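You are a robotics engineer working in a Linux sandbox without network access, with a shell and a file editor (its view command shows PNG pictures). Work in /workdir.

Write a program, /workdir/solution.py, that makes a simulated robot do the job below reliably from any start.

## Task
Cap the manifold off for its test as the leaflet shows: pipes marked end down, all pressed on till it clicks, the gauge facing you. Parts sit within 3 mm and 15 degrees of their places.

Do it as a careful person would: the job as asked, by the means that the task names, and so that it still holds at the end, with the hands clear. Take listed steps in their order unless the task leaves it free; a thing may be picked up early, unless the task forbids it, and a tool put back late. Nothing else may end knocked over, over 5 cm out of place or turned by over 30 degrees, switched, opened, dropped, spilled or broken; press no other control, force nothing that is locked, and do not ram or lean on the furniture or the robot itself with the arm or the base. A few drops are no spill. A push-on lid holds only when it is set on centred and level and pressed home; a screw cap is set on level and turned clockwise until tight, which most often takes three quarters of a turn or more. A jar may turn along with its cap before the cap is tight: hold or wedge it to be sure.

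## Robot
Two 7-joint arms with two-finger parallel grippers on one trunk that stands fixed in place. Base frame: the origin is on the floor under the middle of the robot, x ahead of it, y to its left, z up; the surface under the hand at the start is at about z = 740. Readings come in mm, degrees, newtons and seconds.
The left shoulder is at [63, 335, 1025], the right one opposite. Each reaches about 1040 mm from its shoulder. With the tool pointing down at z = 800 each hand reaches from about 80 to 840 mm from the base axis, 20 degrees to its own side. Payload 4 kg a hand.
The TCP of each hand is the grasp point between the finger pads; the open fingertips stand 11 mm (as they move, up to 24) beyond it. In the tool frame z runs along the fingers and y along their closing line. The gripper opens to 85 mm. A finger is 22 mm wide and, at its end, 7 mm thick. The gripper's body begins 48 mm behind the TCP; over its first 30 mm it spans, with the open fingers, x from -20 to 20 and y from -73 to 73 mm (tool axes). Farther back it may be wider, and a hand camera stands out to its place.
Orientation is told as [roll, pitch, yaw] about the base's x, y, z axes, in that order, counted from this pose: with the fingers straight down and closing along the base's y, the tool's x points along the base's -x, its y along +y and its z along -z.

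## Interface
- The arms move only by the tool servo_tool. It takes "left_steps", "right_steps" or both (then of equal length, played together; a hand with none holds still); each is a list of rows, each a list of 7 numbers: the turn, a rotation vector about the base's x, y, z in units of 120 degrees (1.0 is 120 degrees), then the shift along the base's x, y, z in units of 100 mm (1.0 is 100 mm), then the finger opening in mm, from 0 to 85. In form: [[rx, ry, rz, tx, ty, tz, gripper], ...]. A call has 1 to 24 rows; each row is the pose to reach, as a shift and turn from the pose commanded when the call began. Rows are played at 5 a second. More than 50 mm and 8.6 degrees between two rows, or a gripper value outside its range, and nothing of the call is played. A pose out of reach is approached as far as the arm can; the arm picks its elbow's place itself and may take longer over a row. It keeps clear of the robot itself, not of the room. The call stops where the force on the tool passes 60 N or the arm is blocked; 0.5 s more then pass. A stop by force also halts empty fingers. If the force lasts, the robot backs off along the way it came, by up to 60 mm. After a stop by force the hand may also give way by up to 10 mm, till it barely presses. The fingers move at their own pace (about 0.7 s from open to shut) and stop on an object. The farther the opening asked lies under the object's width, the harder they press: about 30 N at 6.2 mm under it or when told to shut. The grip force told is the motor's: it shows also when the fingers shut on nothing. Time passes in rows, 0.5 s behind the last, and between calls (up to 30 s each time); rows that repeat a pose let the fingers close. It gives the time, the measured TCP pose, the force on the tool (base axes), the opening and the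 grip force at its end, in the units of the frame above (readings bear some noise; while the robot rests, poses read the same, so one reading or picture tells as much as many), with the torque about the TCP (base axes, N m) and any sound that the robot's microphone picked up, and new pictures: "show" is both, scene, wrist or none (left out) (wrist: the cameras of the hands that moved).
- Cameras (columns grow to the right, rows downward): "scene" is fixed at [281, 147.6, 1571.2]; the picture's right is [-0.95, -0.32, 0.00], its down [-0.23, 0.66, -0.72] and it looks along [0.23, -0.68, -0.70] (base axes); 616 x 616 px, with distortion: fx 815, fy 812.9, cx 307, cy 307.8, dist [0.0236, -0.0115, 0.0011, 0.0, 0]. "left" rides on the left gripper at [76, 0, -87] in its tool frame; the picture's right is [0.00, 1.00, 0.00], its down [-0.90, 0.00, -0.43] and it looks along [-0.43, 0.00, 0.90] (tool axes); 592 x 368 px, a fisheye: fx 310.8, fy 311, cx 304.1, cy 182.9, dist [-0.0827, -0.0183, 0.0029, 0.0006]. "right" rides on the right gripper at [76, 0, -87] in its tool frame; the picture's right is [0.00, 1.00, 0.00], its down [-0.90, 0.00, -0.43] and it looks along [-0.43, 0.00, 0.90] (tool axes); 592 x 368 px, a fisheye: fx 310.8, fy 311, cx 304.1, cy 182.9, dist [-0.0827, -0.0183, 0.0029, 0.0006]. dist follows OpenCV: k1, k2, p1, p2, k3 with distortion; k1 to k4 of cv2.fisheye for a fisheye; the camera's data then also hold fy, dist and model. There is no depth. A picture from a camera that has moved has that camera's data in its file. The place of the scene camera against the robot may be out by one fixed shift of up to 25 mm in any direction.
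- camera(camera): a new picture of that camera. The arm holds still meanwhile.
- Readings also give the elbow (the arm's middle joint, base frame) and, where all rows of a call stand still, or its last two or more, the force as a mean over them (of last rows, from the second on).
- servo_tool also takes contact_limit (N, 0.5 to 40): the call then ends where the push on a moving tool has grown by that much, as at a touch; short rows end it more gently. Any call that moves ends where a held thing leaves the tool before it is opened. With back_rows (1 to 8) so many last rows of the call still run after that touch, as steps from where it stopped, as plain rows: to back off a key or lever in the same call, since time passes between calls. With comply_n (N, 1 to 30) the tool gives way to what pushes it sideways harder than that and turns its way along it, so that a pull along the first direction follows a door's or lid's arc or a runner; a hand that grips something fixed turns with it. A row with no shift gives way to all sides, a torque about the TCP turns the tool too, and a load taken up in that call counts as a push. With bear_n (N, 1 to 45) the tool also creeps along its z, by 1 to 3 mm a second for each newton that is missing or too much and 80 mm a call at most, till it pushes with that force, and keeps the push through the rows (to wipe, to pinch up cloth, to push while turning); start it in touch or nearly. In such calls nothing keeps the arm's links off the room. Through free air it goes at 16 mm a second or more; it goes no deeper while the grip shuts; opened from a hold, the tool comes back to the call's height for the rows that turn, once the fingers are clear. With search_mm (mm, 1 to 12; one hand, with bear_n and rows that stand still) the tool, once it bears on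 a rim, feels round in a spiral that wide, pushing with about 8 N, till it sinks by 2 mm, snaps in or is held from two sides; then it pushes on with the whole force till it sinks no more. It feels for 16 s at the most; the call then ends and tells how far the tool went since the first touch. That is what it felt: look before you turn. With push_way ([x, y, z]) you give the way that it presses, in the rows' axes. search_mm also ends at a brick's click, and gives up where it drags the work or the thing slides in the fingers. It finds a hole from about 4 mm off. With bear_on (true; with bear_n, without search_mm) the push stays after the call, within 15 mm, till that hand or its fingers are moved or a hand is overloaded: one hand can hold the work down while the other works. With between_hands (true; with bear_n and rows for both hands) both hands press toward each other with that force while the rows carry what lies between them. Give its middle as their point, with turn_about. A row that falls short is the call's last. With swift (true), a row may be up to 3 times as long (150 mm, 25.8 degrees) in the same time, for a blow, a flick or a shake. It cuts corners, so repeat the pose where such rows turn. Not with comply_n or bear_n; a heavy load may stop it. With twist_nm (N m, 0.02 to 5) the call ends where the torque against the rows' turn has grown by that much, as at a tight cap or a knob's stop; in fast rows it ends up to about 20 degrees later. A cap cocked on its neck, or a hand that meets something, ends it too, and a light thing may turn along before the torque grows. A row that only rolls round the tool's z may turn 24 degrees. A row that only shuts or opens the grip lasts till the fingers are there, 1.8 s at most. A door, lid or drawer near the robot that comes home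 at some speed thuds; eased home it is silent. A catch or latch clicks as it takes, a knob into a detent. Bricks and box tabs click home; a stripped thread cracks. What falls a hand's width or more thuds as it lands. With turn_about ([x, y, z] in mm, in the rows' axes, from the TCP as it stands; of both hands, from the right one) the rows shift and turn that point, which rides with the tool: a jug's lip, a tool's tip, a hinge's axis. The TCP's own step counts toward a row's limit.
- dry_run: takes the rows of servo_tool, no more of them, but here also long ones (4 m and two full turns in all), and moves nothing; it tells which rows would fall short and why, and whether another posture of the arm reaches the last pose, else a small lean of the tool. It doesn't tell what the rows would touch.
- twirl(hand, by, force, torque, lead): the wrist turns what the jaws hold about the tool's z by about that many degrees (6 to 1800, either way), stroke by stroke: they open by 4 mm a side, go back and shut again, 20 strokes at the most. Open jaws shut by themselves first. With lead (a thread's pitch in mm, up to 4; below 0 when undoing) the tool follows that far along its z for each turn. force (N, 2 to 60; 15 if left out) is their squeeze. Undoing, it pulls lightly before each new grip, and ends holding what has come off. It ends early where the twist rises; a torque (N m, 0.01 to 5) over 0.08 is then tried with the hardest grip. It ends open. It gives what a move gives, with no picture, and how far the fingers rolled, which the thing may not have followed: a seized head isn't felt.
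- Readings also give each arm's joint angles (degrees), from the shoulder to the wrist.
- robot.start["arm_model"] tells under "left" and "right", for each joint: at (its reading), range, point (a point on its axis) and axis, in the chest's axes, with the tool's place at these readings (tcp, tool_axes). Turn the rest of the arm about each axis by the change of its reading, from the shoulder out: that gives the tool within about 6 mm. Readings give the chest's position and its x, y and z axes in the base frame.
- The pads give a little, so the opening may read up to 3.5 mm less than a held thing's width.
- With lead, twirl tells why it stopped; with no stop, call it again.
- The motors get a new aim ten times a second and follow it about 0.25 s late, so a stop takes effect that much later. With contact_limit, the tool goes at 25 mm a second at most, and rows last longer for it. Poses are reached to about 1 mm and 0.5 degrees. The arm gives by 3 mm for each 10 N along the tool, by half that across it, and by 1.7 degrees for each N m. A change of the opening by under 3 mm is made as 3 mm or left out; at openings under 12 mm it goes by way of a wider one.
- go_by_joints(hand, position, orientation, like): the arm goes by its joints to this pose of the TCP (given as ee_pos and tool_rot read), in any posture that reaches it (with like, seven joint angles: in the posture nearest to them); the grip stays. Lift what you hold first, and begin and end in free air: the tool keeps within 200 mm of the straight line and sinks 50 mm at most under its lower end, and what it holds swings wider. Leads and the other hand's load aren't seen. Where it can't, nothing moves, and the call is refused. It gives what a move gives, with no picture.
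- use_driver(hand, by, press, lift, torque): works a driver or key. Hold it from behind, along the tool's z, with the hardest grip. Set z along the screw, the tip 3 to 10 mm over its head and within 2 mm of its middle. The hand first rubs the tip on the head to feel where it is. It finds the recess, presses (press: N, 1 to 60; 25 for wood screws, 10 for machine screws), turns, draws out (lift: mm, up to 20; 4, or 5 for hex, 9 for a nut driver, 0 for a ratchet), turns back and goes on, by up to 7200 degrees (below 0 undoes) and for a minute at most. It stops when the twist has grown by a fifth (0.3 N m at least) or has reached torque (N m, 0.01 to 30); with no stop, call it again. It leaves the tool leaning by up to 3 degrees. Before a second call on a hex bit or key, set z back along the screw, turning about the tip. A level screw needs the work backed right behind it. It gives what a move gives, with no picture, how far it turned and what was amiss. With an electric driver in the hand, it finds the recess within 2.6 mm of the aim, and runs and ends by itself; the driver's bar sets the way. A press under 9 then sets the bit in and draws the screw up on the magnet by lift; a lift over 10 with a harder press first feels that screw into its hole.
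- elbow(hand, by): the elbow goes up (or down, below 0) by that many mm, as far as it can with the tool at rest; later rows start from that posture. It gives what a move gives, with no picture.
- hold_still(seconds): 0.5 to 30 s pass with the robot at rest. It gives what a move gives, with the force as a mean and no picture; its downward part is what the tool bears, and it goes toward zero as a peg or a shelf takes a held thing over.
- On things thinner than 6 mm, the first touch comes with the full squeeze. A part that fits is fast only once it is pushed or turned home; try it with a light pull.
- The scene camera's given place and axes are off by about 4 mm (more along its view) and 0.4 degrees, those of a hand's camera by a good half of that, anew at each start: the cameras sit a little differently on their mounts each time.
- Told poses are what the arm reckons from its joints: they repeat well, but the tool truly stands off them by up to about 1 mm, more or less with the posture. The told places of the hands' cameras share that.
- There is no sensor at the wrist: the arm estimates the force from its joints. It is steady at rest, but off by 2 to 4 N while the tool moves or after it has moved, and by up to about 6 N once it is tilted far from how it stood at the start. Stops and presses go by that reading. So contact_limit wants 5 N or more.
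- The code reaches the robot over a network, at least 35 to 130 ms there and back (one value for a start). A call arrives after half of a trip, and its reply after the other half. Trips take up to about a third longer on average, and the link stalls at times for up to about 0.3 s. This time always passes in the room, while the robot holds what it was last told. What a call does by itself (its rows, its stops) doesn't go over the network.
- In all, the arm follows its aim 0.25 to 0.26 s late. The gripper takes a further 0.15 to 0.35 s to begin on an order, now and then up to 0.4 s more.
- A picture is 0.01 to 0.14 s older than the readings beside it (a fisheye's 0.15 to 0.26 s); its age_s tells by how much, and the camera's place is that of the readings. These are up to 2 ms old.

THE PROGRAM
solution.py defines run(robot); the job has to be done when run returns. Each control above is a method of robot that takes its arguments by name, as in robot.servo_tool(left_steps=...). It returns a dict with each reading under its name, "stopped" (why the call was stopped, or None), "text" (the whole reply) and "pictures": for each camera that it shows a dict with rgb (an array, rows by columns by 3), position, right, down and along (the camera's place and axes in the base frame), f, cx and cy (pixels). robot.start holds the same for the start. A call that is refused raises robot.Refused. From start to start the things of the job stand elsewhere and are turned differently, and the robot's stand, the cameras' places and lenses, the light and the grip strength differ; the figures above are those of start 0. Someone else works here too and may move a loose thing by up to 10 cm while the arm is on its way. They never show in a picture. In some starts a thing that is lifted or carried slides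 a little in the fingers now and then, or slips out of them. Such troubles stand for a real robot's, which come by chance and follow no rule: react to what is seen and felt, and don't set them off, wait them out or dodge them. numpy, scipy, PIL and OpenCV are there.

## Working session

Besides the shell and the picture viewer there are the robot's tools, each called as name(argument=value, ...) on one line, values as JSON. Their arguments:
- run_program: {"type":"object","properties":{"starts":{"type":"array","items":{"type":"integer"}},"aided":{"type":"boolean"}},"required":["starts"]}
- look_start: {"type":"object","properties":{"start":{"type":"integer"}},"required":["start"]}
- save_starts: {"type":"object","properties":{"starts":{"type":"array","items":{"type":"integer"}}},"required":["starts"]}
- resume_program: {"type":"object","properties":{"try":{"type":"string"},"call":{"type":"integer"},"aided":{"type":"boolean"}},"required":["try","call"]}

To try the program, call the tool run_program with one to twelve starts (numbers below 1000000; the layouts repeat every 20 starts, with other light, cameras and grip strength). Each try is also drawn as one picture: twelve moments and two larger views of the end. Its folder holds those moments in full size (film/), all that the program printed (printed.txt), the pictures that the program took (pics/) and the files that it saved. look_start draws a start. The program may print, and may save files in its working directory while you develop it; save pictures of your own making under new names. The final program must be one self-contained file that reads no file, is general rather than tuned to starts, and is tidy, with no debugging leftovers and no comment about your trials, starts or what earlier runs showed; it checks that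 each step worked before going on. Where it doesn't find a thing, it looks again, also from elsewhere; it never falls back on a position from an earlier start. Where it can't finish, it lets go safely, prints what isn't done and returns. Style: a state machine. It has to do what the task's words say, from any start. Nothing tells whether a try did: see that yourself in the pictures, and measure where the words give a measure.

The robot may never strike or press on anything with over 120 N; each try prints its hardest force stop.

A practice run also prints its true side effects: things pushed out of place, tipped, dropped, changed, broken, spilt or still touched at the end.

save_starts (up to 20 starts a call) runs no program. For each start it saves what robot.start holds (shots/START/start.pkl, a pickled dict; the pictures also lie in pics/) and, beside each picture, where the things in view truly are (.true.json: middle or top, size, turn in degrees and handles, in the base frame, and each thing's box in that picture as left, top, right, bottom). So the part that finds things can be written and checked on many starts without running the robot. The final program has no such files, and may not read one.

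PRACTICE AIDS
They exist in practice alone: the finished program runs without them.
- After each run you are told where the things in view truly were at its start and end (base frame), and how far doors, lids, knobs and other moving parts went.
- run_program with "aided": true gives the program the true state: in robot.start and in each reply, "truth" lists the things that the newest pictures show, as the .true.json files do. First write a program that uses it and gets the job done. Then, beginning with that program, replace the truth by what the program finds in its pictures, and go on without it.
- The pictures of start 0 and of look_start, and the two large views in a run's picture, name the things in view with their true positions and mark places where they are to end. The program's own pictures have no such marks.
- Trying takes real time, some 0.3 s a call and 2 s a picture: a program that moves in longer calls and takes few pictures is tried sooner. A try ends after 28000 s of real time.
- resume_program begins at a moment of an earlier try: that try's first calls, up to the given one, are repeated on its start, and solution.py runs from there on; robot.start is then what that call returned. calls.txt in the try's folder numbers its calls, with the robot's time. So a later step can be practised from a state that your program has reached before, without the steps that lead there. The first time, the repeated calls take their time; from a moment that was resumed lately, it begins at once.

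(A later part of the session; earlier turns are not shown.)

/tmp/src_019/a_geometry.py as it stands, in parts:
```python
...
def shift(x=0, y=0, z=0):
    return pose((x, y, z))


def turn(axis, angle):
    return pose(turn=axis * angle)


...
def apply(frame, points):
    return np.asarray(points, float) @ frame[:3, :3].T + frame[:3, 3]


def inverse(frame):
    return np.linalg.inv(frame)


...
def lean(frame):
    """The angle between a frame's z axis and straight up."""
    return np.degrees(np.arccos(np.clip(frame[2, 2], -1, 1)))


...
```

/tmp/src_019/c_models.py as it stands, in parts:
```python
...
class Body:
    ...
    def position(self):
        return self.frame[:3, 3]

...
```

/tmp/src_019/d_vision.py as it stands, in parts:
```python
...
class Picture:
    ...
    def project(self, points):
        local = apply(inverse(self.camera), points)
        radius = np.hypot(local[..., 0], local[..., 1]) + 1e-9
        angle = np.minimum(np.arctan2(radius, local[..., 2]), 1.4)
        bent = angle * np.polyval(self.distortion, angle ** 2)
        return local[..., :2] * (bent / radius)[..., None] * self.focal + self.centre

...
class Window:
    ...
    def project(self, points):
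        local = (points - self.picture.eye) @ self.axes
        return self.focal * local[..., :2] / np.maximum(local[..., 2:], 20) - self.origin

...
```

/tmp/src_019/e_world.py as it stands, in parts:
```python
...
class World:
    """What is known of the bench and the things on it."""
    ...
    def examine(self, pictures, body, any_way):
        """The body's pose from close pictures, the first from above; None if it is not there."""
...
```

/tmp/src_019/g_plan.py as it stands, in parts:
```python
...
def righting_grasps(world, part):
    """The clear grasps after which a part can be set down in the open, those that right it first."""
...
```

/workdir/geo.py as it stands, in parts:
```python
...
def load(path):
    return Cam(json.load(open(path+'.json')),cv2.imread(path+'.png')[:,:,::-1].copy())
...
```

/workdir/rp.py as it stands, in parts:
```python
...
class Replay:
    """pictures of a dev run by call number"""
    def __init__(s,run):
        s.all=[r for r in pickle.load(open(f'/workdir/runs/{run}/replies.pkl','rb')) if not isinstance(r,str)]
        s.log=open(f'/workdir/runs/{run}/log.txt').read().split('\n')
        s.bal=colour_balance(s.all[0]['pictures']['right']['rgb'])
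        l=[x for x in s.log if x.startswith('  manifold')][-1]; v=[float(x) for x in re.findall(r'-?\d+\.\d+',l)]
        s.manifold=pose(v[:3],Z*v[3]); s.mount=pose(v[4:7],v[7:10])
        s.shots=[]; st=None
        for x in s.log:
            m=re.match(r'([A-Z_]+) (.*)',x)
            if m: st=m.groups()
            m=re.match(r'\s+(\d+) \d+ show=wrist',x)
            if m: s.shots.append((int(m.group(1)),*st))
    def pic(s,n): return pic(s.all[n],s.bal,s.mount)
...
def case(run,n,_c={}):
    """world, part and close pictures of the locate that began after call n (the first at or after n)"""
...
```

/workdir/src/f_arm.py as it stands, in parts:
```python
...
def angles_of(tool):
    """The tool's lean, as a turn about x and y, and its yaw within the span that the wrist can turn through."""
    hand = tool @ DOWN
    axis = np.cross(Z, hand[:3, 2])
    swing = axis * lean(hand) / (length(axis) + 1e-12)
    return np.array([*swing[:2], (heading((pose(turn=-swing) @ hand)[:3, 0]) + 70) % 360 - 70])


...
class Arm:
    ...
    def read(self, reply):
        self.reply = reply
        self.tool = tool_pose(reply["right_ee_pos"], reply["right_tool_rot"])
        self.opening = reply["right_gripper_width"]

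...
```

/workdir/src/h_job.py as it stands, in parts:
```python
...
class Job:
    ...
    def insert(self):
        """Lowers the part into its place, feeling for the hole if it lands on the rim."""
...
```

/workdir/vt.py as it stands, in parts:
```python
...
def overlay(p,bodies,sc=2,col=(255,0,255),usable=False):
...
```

View /workdir/v/g1.png

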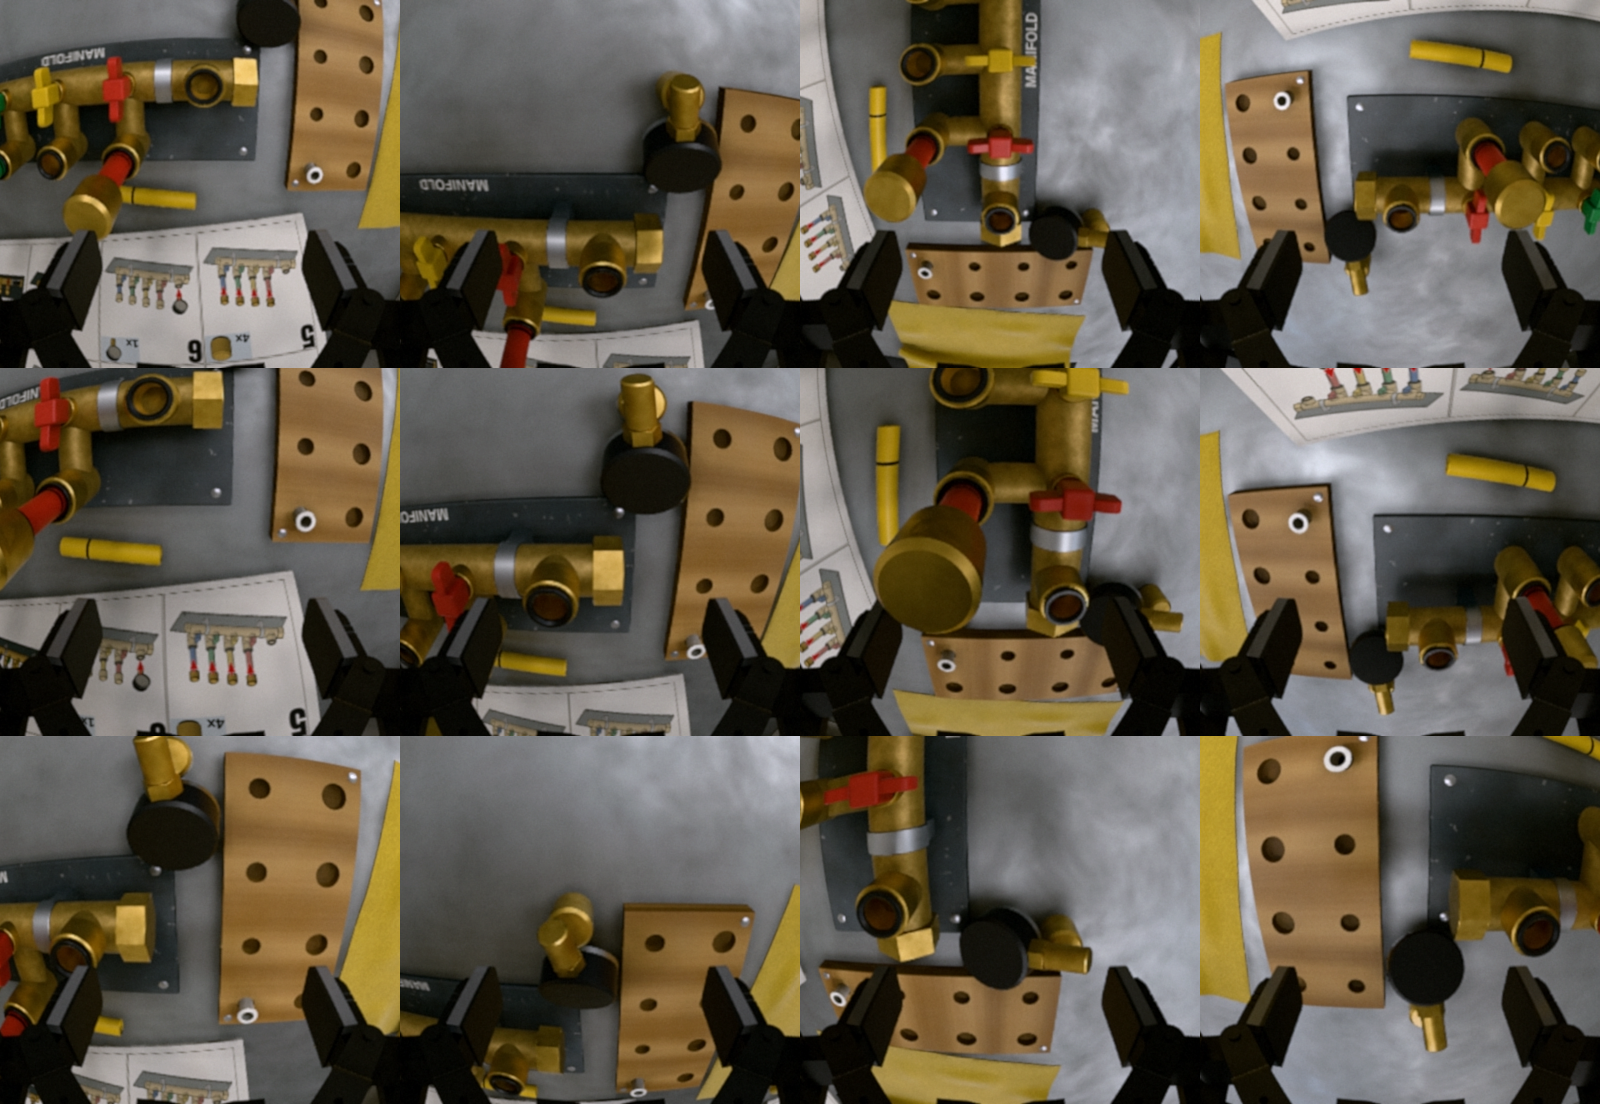

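```bash
cd /workdir; python3 - <<'E'
import re,glob
for d in sorted(glob.glob('runs/01[2-8]_start*')):
    try: L=open(d+'/log.txt').read().split('\n')
    except: continue
    for i,l in enumerate(L):
        if 'left the tool' in l or 'a held thing' in l:
            st=[x for x in L[:i] if re.match(r'[A-Z_]+ ',x)][-1]
            after=[x.strip() for x in L[i:i+40] if x.startswith('  at ')][:3]
            print(d[5:],st,re.sub(r'\s+',' ',l)[:120]); print('     ',after[-1:] )
E
python3 - <<'E'
import re,glob
for d in sorted(glob.glob('/workdir/runs/019_start*')):
    cur=None
    for l in open(d+'/log.txt'):
        if l.startswith('DROP'): cur=l.strip()
        if l.startswith('FAILED') and cur: print(d[-3:],cur,'=>',l.strip()); cur=None
E
```

```text
015_start2 CARRY red handle  67 19 [471.4, -597.1, 839.0] [-0.1, 0.1, 11.9] F [-2.0, 0.0, 2.0] w 0.0 t 144.6 stopped in row 9 (right hand): the held
      ['at [452.1, -617.1, 750.2] lean 0.0 hd 14.0 q 0.9']
015_start2 CARRY blue pipe  98 12 show=wrist [633.0, -629.0, 912.1] [0.1, -0.1, 0.2] F [-0.0, -2.0, 2.0] w 0.0 t 214.3 stopped in row 7 (right hand
      ['at [617.3, -571.1, 777.9] lean 131.1 hd 56.5 q 0.93']
016_start14 PUT_DOWN red pipe  551 14 [504.4, -592.4, 877.7] [0.0, -0.2, 0.0] F [-1.0, -0.0, -0.0] w 0.0 t 1108.7 stopped in row 8 (right hand): the h
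      ['at [535.6, -512.0, 747.6] lean 90.0 hd 49.5 -> grasp']
016_start5 GRASP liner  867 1 [505.3, -334.3, 806.2] [-0.2, 0.2, -0.2] F [0.0, -1.0, -1.0] w 0.0 t 1808.4 stopped in row 1 (right hand): the he
      ['at [506.8, -333.9, 757.5] lean 0.0 hd 0.0 -> grasp']
016_start5 DROP stop end row 15 of 14 [632.0, -598.0, 929.0]  1069 14 [521.4, -541.3, 881.8] [0.1, 0.3, 0.0] F [0.0, -0.0, 0.0] w 0.0 t 2199.4 stopped in row 4 (right hand): the hel
      ['at [450.2, -528.9, 753.0] lean 90.0 hd -76.8 -> grasp']
016_start8 CARRY stop end  1182 15 show=wrist [513.5, -525.5, 871.9] [-0.1, -0.3, -0.1] F [-3.0, -1.0, -1.0] w 0.0 t 2452.9 stopped in row 6 (righ
      ['at [536.5, -659.0, 753.1] lean 90.0 hd -4.0 -> locate']
016_start8 PUT_DOWN stop end  1210 21 [519.4, -660.3, 852.4] [-13.9, -15.0, 80.6] F [-1.0, -1.0, -2.0] w 0.0 t 2511.6 stopped in row 5 (right hand): 
      ['at [464.5, -724.8, 753.1] lean 90.0 hd -25.2 -> grasp']
016_start8 DROP stop end row 11 of 16 [609.0, -475.0, 934.0]  1312 13 [524.8, -425.4, 847.2] [0.3, 0.0, 70.8] F [-3.0, 0.0, -2.0] w 0.0 t 2699.1 stopped in row 5 (right hand): the h
      ['at [494.6, -407.9, 754.6] lean 0.0 hd 0.0 -> grasp']
017_start17 BACK_OFF liner  415 2 [636.4, 240.5, 805.0] [-6.1, 32.2, -144.0] F [-2.0, 0.0, -3.0] w 34.8 t 831.1 stopped in row 1 (right hand): the 
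      ['at [648.6, 279.5, 747.3] lean 85.0 hd 10.0 -> grasp']
017_start17 BACK_OFF liner  428 2 [641.7, 248.9, 814.1] [-12.2, -30.7, 99.7] F [1.0, 1.0, -2.0] w 23.2 t 852.6 stopped in row 1 (right hand): the h
      ['at [656.8, 288.5, 748.7] lean 46.8 hd -20.3 -> grasp']
017_start17 BACK_OFF liner  439 2 [625.8, 270.8, 785.3] [-5.8, 30.2, -172.7] F [-1.0, -0.0, -2.0] w 35.2 t 873.9 stopped in row 2 (right hand): the
      ['at [656.8, 288.5, 748.7] lean 46.8 hd -20.3 -> grasp']
017_start17 BACK_OFF liner  488 2 [650.9, 278.8, 807.3] [-10.6, -29.9, 75.0] F [-1.0, 0.0, -1.0] w 31.2 t 914.0 stopped in row 1 (right hand): the 
      ['at [664.3, 299.0, 750.0] lean 44.9 hd 49.0 -> grasp']
017_start17 BACK_OFF liner  498 2 [658.4, 282.4, 814.9] [-2.0, -31.3, 70.6] F [0.0, 0.0, -2.0] w 26.8 t 933.7 stopped in row 1 (right hand): the he
      ['at [672.8, 299.8, 749.2] lean 43.0 hd 60.3 -> grasp']
017_start17 BACK_OFF liner  517 2 [643.0, 290.7, 803.4] [6.5, 30.9, -143.7] F [0.0, -3.0, -1.0] w 25.6 t 959.9 stopped in row 2 (right hand): the h
      ['at [674.3, 301.0, 749.2] lean 41.7 hd 41.5 -> grasp']
017_start28 CARRY stop end  296 15 show=wrist [474.5, -522.1, 849.0] [0.1, 0.9, 0.1] F [-1.0, -0.0, 2.0] w 0.0 t 524.5 stopped in row 5 (right hand
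      ['at [430.5, -522.8, 755.1] lean 1.4 hd 14.0 -> grasp']
018_start27 CARRY liner  233 15 [563.7, -427.1, 889.2] [0.3, -0.3, 0.4] F [-1.0, 1.0, 2.0] w 0.0 t 461.1 stopped in row 7 (right hand): the held
      ['at [561.5, -368.3, 747.3] lean 85.0 hd -98.2 -> grasp']
018_start32 CARRY blue pipe  97 19 [623.6, -511.3, 911.8] [0.0, 0.0, 0.1] F [1.0, -1.0, -1.0] w 0.0 t 168.2 stopped in row 11 (right hand): the held
      ['at [621.5, -464.7, 789.1] lean 0.0 hd 0.0 -> grasp']
102 DROP liner row 12 of 14 [632.0, -543.0, 933.0] => FAILED liner [605.0, -489.0, 796.0]
102 DROP stop end row 11 of 13 [633.0, -598.0, 929.0] => FAILED stop end [623.0, -571.0, 759.0]
102 DROP stop end row 10 of 13 [633.0, -488.0, 935.0] => FAILED stop end [745.0, -786.0, 753.0]
106 DROP liner row 15 of 17 [632.0, -653.0, 931.0] => FAILED liner [693.0, -629.0, 744.0]
106 DROP liner row 16 of 14 [632.0, -543.0, 932.0] => FAILED liner [679.0, -511.0, 746.0]
106 DROP liner row 4 of 12 [652.0, -390.0, 877.0] => FAILED liner [629.0, -366.0, 747.0]
106 DROP stop end row 13 of 14 [633.0, -598.0, 930.0] => FAILED stop end [612.0, -564.0, 760.0]
106 DROP stop end row 13 of 14 [633.0, -488.0, 930.0] => FAILED stop end [700.0, -471.0, 754.0]
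106 DROP gauge row 10 of 17 [583.0, -540.0, 905.0] => FAILED gauge [718.0, -521.0, 753.0]
107 DROP yellow pipe row 4 of 14 [654.0, -363.0, 881.0] => FAILED yellow pipe [650.0, -388.0, 772.0]
107 DROP red pipe row 8 of 13 [615.0, -442.0, 912.0] => FAILED red pipe [755.0, -469.0, 749.0]
109 DROP liner row 12 of 17 [620.0, -599.0, 945.0] => FAILED liner [723.0, 244.0, 757.0]
109 DROP liner row 12 of 14 [633.0, -542.0, 931.0] => FAILED liner [632.0, -543.0, 770.0]
109 DROP liner row 11 of 12 [632.0, -487.0, 931.0] => FAILED liner [701.0, -444.0, 747.0]
112 DROP red pipe row 4 of 13 [582.0, -351.0, 886.0] => FAILED red pipe [570.0, -362.0, 748.0]
112 DROP liner row 18 of 17 [633.0, -653.0, 932.0] => FAILED liner [640.0, -628.0, 753.0]
112 DROP liner row 8 of 15 [624.0, -494.0, 929.0] => FAILED liner [731.0, -417.0, 744.0]
112 DROP stop end row 11 of 12 [633.0, -598.0, 930.0] => FAILED stop end [707.0, -746.0, 753.0]
116 DROP yellow pipe row 11 of 14 [633.0, -543.0, 911.0] => FAILED yellow pipe [696.0, -482.0, 748.0]
116 DROP gauge row 14 of 17 [582.0, -432.0, 901.0] => FAILED gauge [458.0, -575.0, 752.0]
```

```bash
cd /workdir; python3 drops.py 019 all | awk '{print}' | grep -E "start|pipe|liner" | cut -c1-130; cat sim.py | head -60
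```

```text
019_start102
   213 ok   blue pipe -10 ([620,-430,789],88,0) Sllgcip
   256 ok   green pipe -7 ([210,21,748],-61,90) SlSlgRDlgRDlgcip
   404 ok   yellow pipe 1 ([438,-564,748],60,90) DlgRDlgRDlgcip
   490 ok   red pipe 2 ([457,-574,783],60,0) Dlgcip
   529 ok   liner -11 ([619,-367,747],-113,85) SlSlgRDlgRDlgcip
   617 ok   liner -9 ([617,-414,753],50,85) SlSlgRDlgRDlgcip
   705 FAIL liner -2 ([606,-490,796],-162,90) pSllgRlgR
   748 ok   liner -9 ([668,-334,759],85,72) SllgRlgRDlgRDlgcip
019_start106
   292 ok   blue pipe -7 ([500,-443,748],-48,90) SlSlgRDlgcip
   360 ok   green pipe 1 ([457,-605,748],60,90) DlgRDlgRDlgcip
   442 ok   yellow pipe 3 ([456,-603,783],60,0) Dlgcip
   481 ok   red pipe -5 ([571,-328,762],-178,90) pSllgRDlgcip
   554 FAIL liner -2 ([694,-628,747],-176,85) pSlSlSlSlSlSlgRlgR
   636 ok   liner -13 ([618,-309,761],7,85) SllgRDlgcip
   700 FAIL liner 2 ([679,-512,747],111,85) pSlSlgRlgR
   745 FAIL liner -8 ([629,-366,747],-29,85) SllgRlgR
019_start107
   347 ok   blue pipe -7 ([491,-592,748],-79,90) SllgRDlgRDlgcip
   437 ok   green pipe 2 ([553,-517,778],98,142) pSllgRDlgRDlgcip
   530 FAIL yellow pipe -10 ([985,-274,748],-2,90) SlS
   671 FAIL red pipe -5 ([756,-468,748],-34,90) pSllgRlgR
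019_start109
   186 ok   blue pipe -1 ([430,-627,748],-131,90) DlgRDlgcip
   254 ok   green pipe 4 ([416,-610,748],-131,90) DlgRDlgcip
   321 ok   yellow pipe -1 ([560,-582,754],-144,90) pSlSlgRDBSlgRDlgcip
   412 ok   red pipe 3 ([405,-604,783],-130,0) Dlgcip
   453 FAIL liner -5 ([633,-561,753],129,85) pSlSlSlSlSlSlSlSlSlSlSlSlSlSlSlSllSlSlSlSlSlSlSlS
   826 ok   liner -14 ([633,-561,753],129,85),([609,-338,759],141,77) SlgRlgRDlgcip
   896 FAIL liner -2 ([615,-522,757],-151,180),([633,-561,753],129,85) pSlSlSlSlSlSlSlSlSlSlSlSlSlSlSlSlSlS
   1130 FAIL liner -1 ([615,-522,757],-151,180),([633,-561,753],129,85),([701,-445 pSlSlSlgRlgR
019_start112
   159 ok   blue pipe 3 ([459,-628,748],-130,90) DlgRDlgcip
   224 ok   green pipe -12 ([531,-348,797],89,0) Sllgcip
   267 ok   yellow pipe -8 ([654,-401,754],90,90) SlgRDlgRDlgcip
   344 FAIL red pipe -9 ([571,-362,748],91,90) SlgRlgR
   374 FAIL liner 1 ([640,-628,753],37,85) pSlgRlgR
   408 FAIL liner -7 ([731,-418,747],-130,85) SllSlSlgRlgR
   488 ok   liner 2 ([634,-543,871],86,0) p
019_start116
   380 ok   blue pipe 0 ([480,-646,748],-129,90) DlgRDlgcip
   446 ok   green pipe -3 ([611,-572,783],180,42) pSlgRDlgcip
   506 FAIL yellow pipe -3 ([696,-481,748],175,90) pSllgRlgR
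   548 ok   red pipe -10 ([559,-312,772],23,75) SllgRDlgcip
   612 ok   liner -8 ([531,-474,747],-99,85) SlSlgRDlgRDlgRDlgcip
   725 ok   liner -8 ([617,-427,757],92,0) SlSlgcip
   772 ok   liner 1 ([633,-487,871],93,0) p
{'handle': [24, 24], 'pipe': [20, 24], 'liner': [9, 18], 'end': [12, 17], 'gauge': [3, 5]}
from rp import *
def world(run='015_start0'):
    W=World(); W.manifold.frame=shift(583,-544,740); W.rack.frame=shift(585,-310,740); W.block.frame=shift(585,-765,740)
    W.parts[0].frame=shift(585,-765,788)
    return W
def play(W,part,log=False):
    out=''
    for i in range(6):
        if any(fitting_grasps(W,part)): return out+'ok'
        g=next(righting_grasps(W,part),None)
        if g is None: return out+'NOGRASP'
        part.frame=None; spots=free_spots(W,part); place=None
        for k,rest in enumerate([*rests_by_merit(part),(g.frame,25)]):
            place=next(placements(W,part,g,*rest,spots),None)
            if place: break
        if place is None: return out+'NOPLACE'
        lift=part.bottom(place.frame)-740
        if log: print('   grasp',angles_of(g.tool).round(),g.width,g.opening,g.in_hand[:3,3].round(),'place',angles_of(place.tool).round(),place.frame[:3,3].round(),round(lift,1),round(lean(place.frame)))
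        part.frame=shift(z=-lift)@place.frame; out+=f'{round(lean(part.frame))}({lift:.0f}) '
    return out+'LOOP'
if __name__=='__main__':
    rng=np.random.default_rng(int(sys.argv[1]))
    for kind in sys.argv[3:]:
        W=world(); part=[p for p in W.parts if p.kind==kind][0]
        rests=[h[0] for h in rests_of(kind)]+([turn(X,180)] if kind=='pipe' else [])
        for r in rests[1:]:
            for n in range(int(sys.argv[2])):
                pos=(rng.uniform(330,520),rng.uniform(-800,-400),0); hd=rng.uniform(0,360)
                part.frame=None; f=placed(turn(Z,hd)@r,pos); part.frame=shift(z=740-part.bottom(f))@f
                t=time.time(); res=play(W,part); print(kind,round(lean(r)),np.round(pos[:2]),round(hd),res,round(time.time()-t,1),flush=True)
```

```bash
cd /workdir; cat > /tmp/lf2.py <<'E'
import sys; sys.path.insert(0,'/workdir')
from rp import *
def foot(pictures, manifold):
    xs, ys = np.arange(85, 230), np.arange(-160, 161, 8)
    fits = []
    for angle in range(-18, 19):
        frame = manifold @ turn(Z, angle)
        points = apply(frame, list(product(xs, ys, [0])))
        rises = []
        for picture in pictures:
            spots = picture.project(points).T[::-1]
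            grey = np.where(map_coordinates(picture.usable, spots, order=0), map_coordinates(picture.rgb.min(2), spots, order=1), np.nan).reshape(len(xs), -1) / picture.brightness
            rises.append(grey[3:] - grey[:-3])
        rise = np.nanmedian(np.hstack(rises), axis=1)
        fits += [(frame @ shift(xs[np.nanargmax(rise)] + 1.5), np.nanmax(rise), angle, xs[np.nanargmax(rise)] + 1.5)]
    return max(fits, key=lambda f: f[1])
if __name__=='__main__':
    tiles=[]
    for run in sys.argv[1:]:
        R=Replay(run.split('/')[-1]); ns=[n for n,s,p in R.shots if s=='CALIBRATE'][-8:]
        P=[R.pic(n) for n in ns]; t=time.time()
        f,score,a,x=foot(P[5:6],R.manifold); print(run,round(score,2),a,x,round(time.time()-t,2), [ (round(r[1],2),r[2],r[3]) for r in (foot([P[k]],R.manifold) for k in (3,6))])
        im=overlay(P[5],[],1); uv=P[5].project(apply(f,[(0,y,0) for y in range(-200,201,10)]))
        cv2.polylines(im,[uv.astype(np.int32)],False,(255,0,255),1); tiles.append(cv2.resize(im[:200],None,fx=.67,fy=.67))
    while len(tiles)%4: tiles.append(0*tiles[0])
    cv2.imwrite('/workdir/v/lf2.png',np.vstack([np.hstack(tiles[i:i+4]) for i in range(0,len(tiles),4)]))
E
python3 -W ignore /tmp/lf2.py runs/017_* runs/018_* runs/019_*
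```

```text
Traceback (most recent call last):
  File "/tmp/lf2.py", line 22, in <module>
    f,score,a,x=foot(P[5:6],R.manifold); print(run,round(score,2),a,x,round(time.time()-t,2), [ (round(r[1],2),r[2],r[3]) for r in (foot([P[k]],R.manifold) for k in (3,6))])
                                                                                                                                   ^^^^^^^^^^^^^^^^^^^^^^^^^^^^^^^^^^^^^^^^
  File "/tmp/lf2.py", line 22, in <genexpr>
    f,score,a,x=foot(P[5:6],R.manifold); print(run,round(score,2),a,x,round(time.time()-t,2), [ (round(r[1],2),r[2],r[3]) for r in (foot([P[k]],R.manifold) for k in (3,6))])
                                                                                                                                    ~~~~^^^^^^^^^^^^^^^^^^^
  File "/tmp/lf2.py", line 15, in foot
    fits += [(frame @ shift(xs[np.nanargmax(rise)] + 1.5), np.nanmax(rise), angle, xs[np.nanargmax(rise)] + 1.5)]
                               ~~~~~~~~~~~~^^^^^^
ValueError: All-NaN slice encountered
```

View /workdir/v/lf2.png

```text
The path /workdir/v/lf2.png does not exist. Please provide a valid path.
```

```bash
cd /workdir; sed -i 's/rise = np.nanmedian(np.hstack(rises), axis=1)/rise = np.median(np.nan_to_num(np.hstack(rises)), axis=1)/' /tmp/lf2.py; sed -i 's/for k in (3,6)/for k in (6,)/' /tmp/lf2.py; python3 -W ignore /tmp/lf2.py runs/017_* runs/018_* runs/019_*
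```

```text
runs/017_start15 0.51 1 136.5 0.42 [(np.float64(0.0), -18, np.float64(86.5))]
runs/017_start17 0.5 4 144.5 0.46 [(np.float64(0.0), -18, np.float64(86.5))]
runs/017_start18 0.53 -6 131.5 0.44 [(np.float64(0.0), -18, np.float64(86.5))]
runs/017_start19 0.53 -10 140.5 0.45 [(np.float64(0.0), -18, np.float64(86.5))]
runs/017_start22 0.67 -16 156.5 0.45 [(np.float64(0.0), -18, np.float64(86.5))]
runs/017_start23 0.05 4 86.5 0.47 [(np.float64(0.0), -18, np.float64(86.5))]
runs/017_start26 0.55 -5 125.5 0.45 [(np.float64(0.0), -18, np.float64(86.5))]
runs/017_start28 0.51 -8 133.5 0.43 [(np.float64(0.0), -18, np.float64(86.5))]
runs/017_start31 0.06 -3 86.5 0.43 [(np.float64(0.0), -18, np.float64(86.5))]
runs/017_start34 0.45 -9 126.5 0.45 [(np.float64(0.0), -18, np.float64(86.5))]
runs/018_start20 0.06 -2 86.5 0.42 [(np.float64(0.0), -18, np.float64(86.5))]
runs/018_start21 0.5 6 123.5 0.43 [(np.float64(0.0), -18, np.float64(86.5))]
runs/018_start24 0.36 6 114.5 0.45 [(np.float64(0.0), -18, np.float64(86.5))]
runs/018_start25 0.43 14 134.5 0.44 [(np.float64(0.0), -18, np.float64(86.5))]
runs/018_start27 0.05 -4 86.5 0.45 [(np.float64(0.0), -18, np.float64(86.5))]
runs/018_start29 0.54 -7 121.5 0.43 [(np.float64(0.0), -18, np.float64(86.5))]
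runs/018_start30 0.42 5 123.5 0.41 [(np.float64(0.0), -18, np.float64(86.5))]
runs/018_start32 0.06 -3 86.5 0.47 [(np.float64(0.0), -18, np.float64(86.5))]
runs/018_start33 0.5 -13 128.5 0.43 [(np.float64(0.0), -18, np.float64(86.5))]
runs/018_start35 0.54 1 135.5 0.44 [(np.float64(0.0), -18, np.float64(86.5))]
runs/019_start102 0.79 -16 156.5 0.54 [(np.float64(0.0), -18, np.float64(86.5))]
runs/019_start106 0.5 -5 125.5 0.45 [(np.float64(0.0), -18, np.float64(86.5))]
runs/019_start107 0.06 -4 86.5 0.46 [(np.float64(0.0), -18, np.float64(86.5))]
runs/019_start109 0.44 -7 121.5 0.48 [(np.float64(0.0), -18, np.float64(86.5))]
runs/019_start112 0.04 -2 86.5 0.47 [(np.float64(0.0), -18, np.float64(86.5))]
runs/019_start116 0.06 -3 86.5 0.55 [(np.float64(0.0), -18, np.float64(86.5))]
```

View /workdir/v/lf2.png

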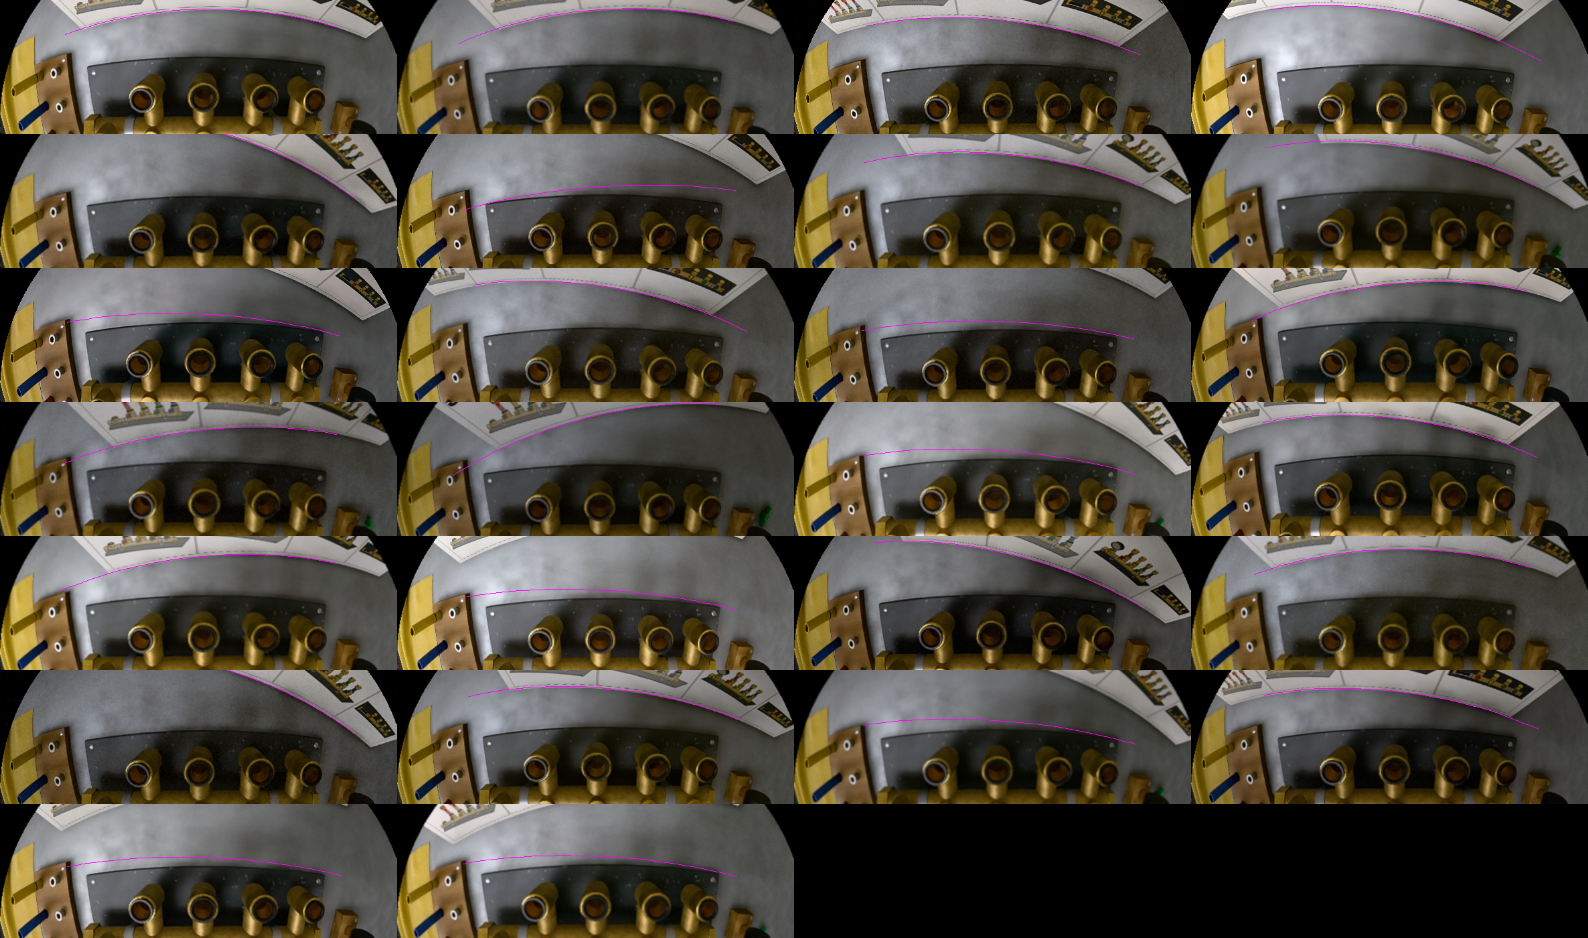

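```bash
cd /workdir; cat > /tmp/lf3.py <<'E'
import sys; sys.path.insert(0,'/workdir'); sys.path.insert(0,'/tmp')
from rp import *
def foot(pictures, manifold):
    xs, ys = np.arange(85, 260), np.arange(-160, 161, 16)
    fits = []
    for angle in range(-18, 19):
        frame = manifold @ turn(Z, angle)
        points = apply(frame, list(product(xs, ys, [0])))
        rises = []
        for picture in pictures:
            spots = picture.project(points).T[::-1]
            grey = np.where(map_coordinates(picture.usable, spots, order=0), map_coordinates(picture.rgb.min(2), spots, order=1), np.nan).reshape(len(xs), -1) / picture.brightness
            rises.append(grey[3:] - grey[:-3])
        rise = np.nan_to_num(np.nanmedian(np.hstack(rises), axis=1))
        fits += [(frame @ shift(xs[np.nanargmax(rise)] + 1.5), np.nanmax(rise), angle, xs[np.nanargmax(rise)] + 1.5)]
    return max(fits, key=lambda f: f[1])
if __name__=='__main__':
  out={}
  for run in sys.argv[1:]:
    R=Replay(run.split('/')[-1]); ns=[n for n,s,p in R.shots if s=='CALIBRATE'][-8:]
    P=[R.pic(n) for n in ns]; t=time.time()
    f,score,a,x=foot(P,R.manifold); print(run,round(score,2),a,x,round(time.time()-t,2)); out[run.split('/')[-1]]=f
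  pickle.dump(out,open('/tmp/feet.pkl','wb'))
E
python3 -W ignore /tmp/lf3.py runs/017_* runs/018_* runs/019_*
```

```text
runs/017_start15 0.51 1 137.5 2.52
runs/017_start17 0.41 4 146.5 2.54
runs/017_start18 0.53 -6 133.5 2.54
runs/017_start19 0.57 -10 142.5 2.57
runs/017_start22 0.64 -16 157.5 2.56
runs/017_start23 0.69 -12 170.5 2.53
runs/017_start26 0.54 -5 126.5 2.55
runs/017_start28 0.52 -8 134.5 2.84
runs/017_start31 0.63 -12 165.5 2.54
runs/017_start34 0.48 -9 128.5 2.59
runs/018_start20 0.65 -5 180.5 2.6
runs/018_start21 0.36 5 126.5 2.56
runs/018_start24 0.37 6 117.5 2.58
runs/018_start25 0.48 14 136.5 2.67
runs/018_start27 0.49 -13 166.5 2.62
runs/018_start29 0.57 -7 123.5 2.64
runs/018_start30 0.4 5 125.5 2.64
runs/018_start32 0.62 6 176.5 2.58
runs/018_start33 0.59 -13 129.5 2.55
runs/018_start35 0.51 1 137.5 2.55
runs/019_start102 0.81 -16 157.5 2.6
runs/019_start106 0.55 -5 126.5 2.67
runs/019_start107 0.52 -14 165.5 2.58
runs/019_start109 0.47 -7 123.5 2.62
runs/019_start112 0.53 6 176.5 2.6
runs/019_start116 0.5 8 163.5 2.64
```

```bash
cd /workdir; cat > /tmp/lf4.py <<'E'
import sys; sys.path.insert(0,'/workdir'); sys.path.insert(0,'/tmp')
from rp import *
feet=pickle.load(open('/tmp/feet.pkl','rb'))
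cases=[]
for d in sorted(glob.glob('/workdir/runs/019_start*')):
    n=0; last=None
    for l in open(d+'/log.txt'):
        m=re.match(r'\s+(\d+) \d+',l)
        if m: n=int(m.group(1))
        if l.startswith('LOCATE'): last=n
        if l.startswith('FAILED'): cases.append((d.split('/')[-1],last,l.strip()))
out=[]
for run,n,l in cases:
    try:
        W,part,P,tr=case(run,n-1)
        f=W.examine(P,part,True)
    except Exception as e: print(run,n,l,'ERR',e); continue
    if f is None: print(run,n,l,'no fit'); continue
    part.frame=f; out.append((run,n,l,[(b.kind,b.colour,b.frame) for b in [W.manifold,W.rack,W.block,*W.parts]],W.parts.index(part)))
    print(run,n,l,f[:3,3].round(),round(lean(f)),'to foot',apply(inverse(feet[run]),f[:3,3])[0].round(),flush=True)
pickle.dump(out,open('/tmp/fails.pkl','wb'))
E
python3 -W ignore /tmp/lf4.py
```

```text
019_start102 731 FAILED liner [605.0, -489.0, 796.0] [ 605. -489.  797.] 92 to foot -151.0
019_start102 882 FAILED stop end [623.0, -571.0, 759.0] [ 623. -571.  759.] 90 to foot -111.0
019_start102 941 FAILED stop end [745.0, -786.0, 753.0] no fit
019_start106 621 FAILED liner [693.0, -629.0, 744.0] [ 692. -629.  747.] 85 to foot -10.0
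019_start106 728 FAILED liner [679.0, -511.0, 746.0] [ 679. -511.  746.] 80 to foot -33.0
019_start106 766 FAILED liner [629.0, -366.0, 747.0] [ 629. -366.  747.] 85 to foot -96.0
019_start106 817 FAILED stop end [612.0, -564.0, 760.0] [ 612. -564.  760.] 90 to foot -95.0
019_start106 936 FAILED stop end [700.0, -471.0, 754.0] [ 700. -471.  754.] 90 to foot -16.0
019_start106 1018 FAILED gauge [718.0, -521.0, 753.0] no fit
019_start107 534 FAILED yellow pipe [650.0, -388.0, 772.0] no fit
019_start107 694 FAILED red pipe [755.0, -469.0, 749.0] [ 755. -469.  749.] 90 to foot -17.0
019_start107 769 FAILED liner [558.0, -334.0, 759.0] [ 559. -336.  758.] 2 to foot -240.0
019_start107 847 FAILED liner [610.0, -335.0, 759.0] [ 611. -336.  758.] 2 to foot -189.0
019_start109 802 FAILED liner [723.0, 244.0, 757.0] no fit
019_start109 1111 FAILED liner [632.0, -543.0, 770.0] no fit
019_start109 1169 FAILED liner [701.0, -444.0, 747.0] [ 700. -444.  747.] 85 to foot -19.0
019_start112 356 FAILED red pipe [570.0, -362.0, 748.0] [ 570. -362.  748.] 90 to foot -170.0
019_start112 391 FAILED liner [640.0, -628.0, 753.0] [ 640. -628.  753.] 85 to foot -129.0
019_start112 469 FAILED liner [731.0, -417.0, 744.0] [ 731. -417.  745.] 99 to foot -16.0
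019_start112 546 FAILED stop end [707.0, -746.0, 753.0] [ 707. -746.  753.] 90 to foot -74.0
019_start116 531 FAILED yellow pipe [696.0, -482.0, 748.0] [ 696. -482.  748.] 90 to foot -43.0
019_start116 947 FAILED gauge [458.0, -575.0, 752.0] [ 516. -386.  769.] 121 to foot -208.0
```

```bash
cd /workdir; cat > /tmp/lf5.py <<'E'
import sys; sys.path.insert(0,'/workdir'); sys.path.insert(0,'/tmp')
from rp import *
feet=pickle.load(open('/tmp/feet.pkl','rb'))
for run,n,l,bodies,i in pickle.load(open('/tmp/fails.pkl','rb')):
    W=World()
    for b,(_,_,f) in zip([W.manifold,W.rack,W.block,*W.parts],bodies): b.frame=f
    W.bench=W.manifold.position[2]; part=W.parts[i]
    def ground(points,W=W,f=feet[run]):
        x,y,_=apply(inverse(f),points).T
        return W.bench+np.where(y>-300,np.clip(1.7*(x+3),0,265),0)+500*(y<-540)
    old=next(righting_grasps(W,part),None)
    W.ground=ground; t=time.time()
    g=next(righting_grasps(W,part),None)
    print(run,n,l,'old',old is not None,'new',None if g is None else (angles_of(g.tool).round(),g.width,g.opening),round(time.time()-t,1),flush=True)
E
python3 -W ignore /tmp/lf5.py
```

```text
019_start102 731 FAILED liner [605.0, -489.0, 796.0] old False new None 0.8
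019_start102 882 FAILED stop end [623.0, -571.0, 759.0] old False new None 3.9
019_start106 621 FAILED liner [693.0, -629.0, 744.0] old False new None 0.3
019_start106 728 FAILED liner [679.0, -511.0, 746.0] old False new (array([-13.,  -3., 193.]), 15, 21) 0.7
019_start106 766 FAILED liner [629.0, -366.0, 747.0] old False new None 0.5
019_start106 817 FAILED stop end [612.0, -564.0, 760.0] old False new None 1.6
019_start106 936 FAILED stop end [700.0, -471.0, 754.0] old False new (array([ -0.,  -0., -22.]), 29, 41) 0.2
019_start107 694 FAILED red pipe [755.0, -469.0, 749.0] old False new (array([ 25., -17., 236.]), 15, 27) 0.8
019_start107 769 FAILED liner [558.0, -334.0, 759.0] old True new (array([-2., -1., 31.]), 15, 27) 0.7
019_start107 847 FAILED liner [610.0, -335.0, 759.0] old True new (array([-2.,  0., -2.]), 15, 27) 0.7
019_start109 1169 FAILED liner [701.0, -444.0, 747.0] old False new (array([ -0.,  -0., 289.]), 11, 17) 0.4
019_start112 356 FAILED red pipe [570.0, -362.0, 748.0] old False new None 1.1
019_start112 391 FAILED liner [640.0, -628.0, 753.0] old False new None 1.7
019_start112 469 FAILED liner [731.0, -417.0, 744.0] old False new None 0.3
019_start112 546 FAILED stop end [707.0, -746.0, 753.0] old False new (array([-15.,  -4.,  14.]), 26, 38) 0.3
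019_start116 531 FAILED yellow pipe [696.0, -482.0, 748.0] old False new (array([ 0., -0., 85.]), 15, 27) 1.6
019_start116 947 FAILED gauge [458.0, -575.0, 752.0] old True new (array([5., 1., 6.]), 49, 61) 0.4
```

```bash
cd /workdir; cat > /tmp/lf6.py <<'E'
import sys; sys.path.insert(0,'/workdir'); sys.path.insert(0,'/tmp')
from rp import *
feet=pickle.load(open('/tmp/feet.pkl','rb')); tiles=[]
for run,f in feet.items():
    R=Replay(run); ns=[n for n,s,p in R.shots if s in('CALIBRATE','SURVEY')]
    P=[R.pic(n) for n in ns]; res=[]
    for ang in range(0,85,3):
      for off in (-12,-8,-4,0):
        u,v=np.meshgrid(np.arange(5,110,2.),np.arange(-150,150,2.),indexing='ij')
        a=np.radians(ang); eye=P[5].eye; p0=apply(f,(0,0,0)); 
        pts=apply(f,np.stack([off+u*np.cos(a),v,-off*3+u*np.sin(a)],-1))
        ims=[]
        for p in P:
            s=p.project(pts).astype(np.float32); ok=cv2.remap(p.usable,s,None,cv2.INTER_NEAREST)>0
            ims.append(np.where(ok,cv2.remap(p.rgb.min(2),s,None,cv2.INTER_LINEAR),np.nan))
        ims=np.array(ims); n=np.isfinite(ims).sum(0)
        res.append((np.nanmean(np.nanstd(ims,0)[n>=3]),ang,off))
    print(run,[(round(float(r[0]),1),r[1],r[2]) for r in sorted(res)[:3]],flush=True)
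E
python3 -W ignore /tmp/lf6.py
```

```text
017_start15 [(22.0, 63, 0), (22.1, 57, -4), (22.7, 54, -4)]
017_start17 [(16.8, 57, -4), (17.7, 63, 0), (18.0, 54, -4)]
017_start18 [(17.8, 57, -4), (18.9, 63, 0), (19.1, 54, -4)]
017_start19 [(15.5, 57, -4), (15.9, 63, 0), (16.1, 54, -4)]
017_start22 [(15.9, 63, 0), (16.1, 57, -4), (16.8, 54, -4)]
017_start23 [(18.7, 57, -4), (18.9, 63, 0), (20.1, 66, 0)]
017_start26 [(15.9, 63, 0), (16.1, 57, -4), (16.2, 54, -4)]
017_start28 [(17.7, 63, 0), (17.7, 57, -4), (17.8, 54, -4)]
017_start31 [(20.5, 63, 0), (22.7, 57, -4), (22.7, 66, 0)]
017_start34 [(16.6, 57, -4), (17.3, 54, -4), (17.3, 63, 0)]
018_start20 [(18.8, 63, 0), (19.0, 57, -4), (20.2, 66, 0)]
018_start21 [(18.9, 57, -4), (21.3, 54, -4), (21.7, 63, 0)]
018_start24 [(15.3, 57, -4), (15.8, 54, -4), (16.1, 63, 0)]
018_start25 [(12.7, 57, -4), (12.7, 63, 0), (13.3, 54, -4)]
018_start27 [(23.6, 63, 0), (24.7, 66, 0), (25.2, 57, -4)]
018_start29 [(16.6, 57, -4), (17.0, 63, 0), (17.3, 54, -4)]
018_start30 [(19.2, 54, -4), (19.3, 57, -4), (19.4, 63, 0)]
018_start32 [(27.0, 63, 0), (27.9, 66, 0), (29.3, 57, -4)]
018_start33 [(23.3, 63, 0), (23.7, 57, -4), (24.0, 54, -4)]
018_start35 [(14.7, 57, -4), (15.2, 54, -4), (15.3, 63, 0)]
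019_start102 [(14.4, 57, -4), (14.8, 63, 0), (15.8, 54, -4)]
019_start106 [(25.5, 57, -4), (25.5, 54, -4), (25.6, 63, 0)]
019_start107 [(18.5, 63, 0), (19.1, 54, -4), (19.6, 57, -4)]
019_start109 [(15.7, 57, -4), (16.8, 54, -4), (16.9, 63, 0)]
019_start112 [(14.6, 57, -4), (16.1, 63, 0), (16.7, 66, 0)]
019_start116 [(14.3, 57, -4), (14.5, 63, 0), (15.1, 66, 0)]
```

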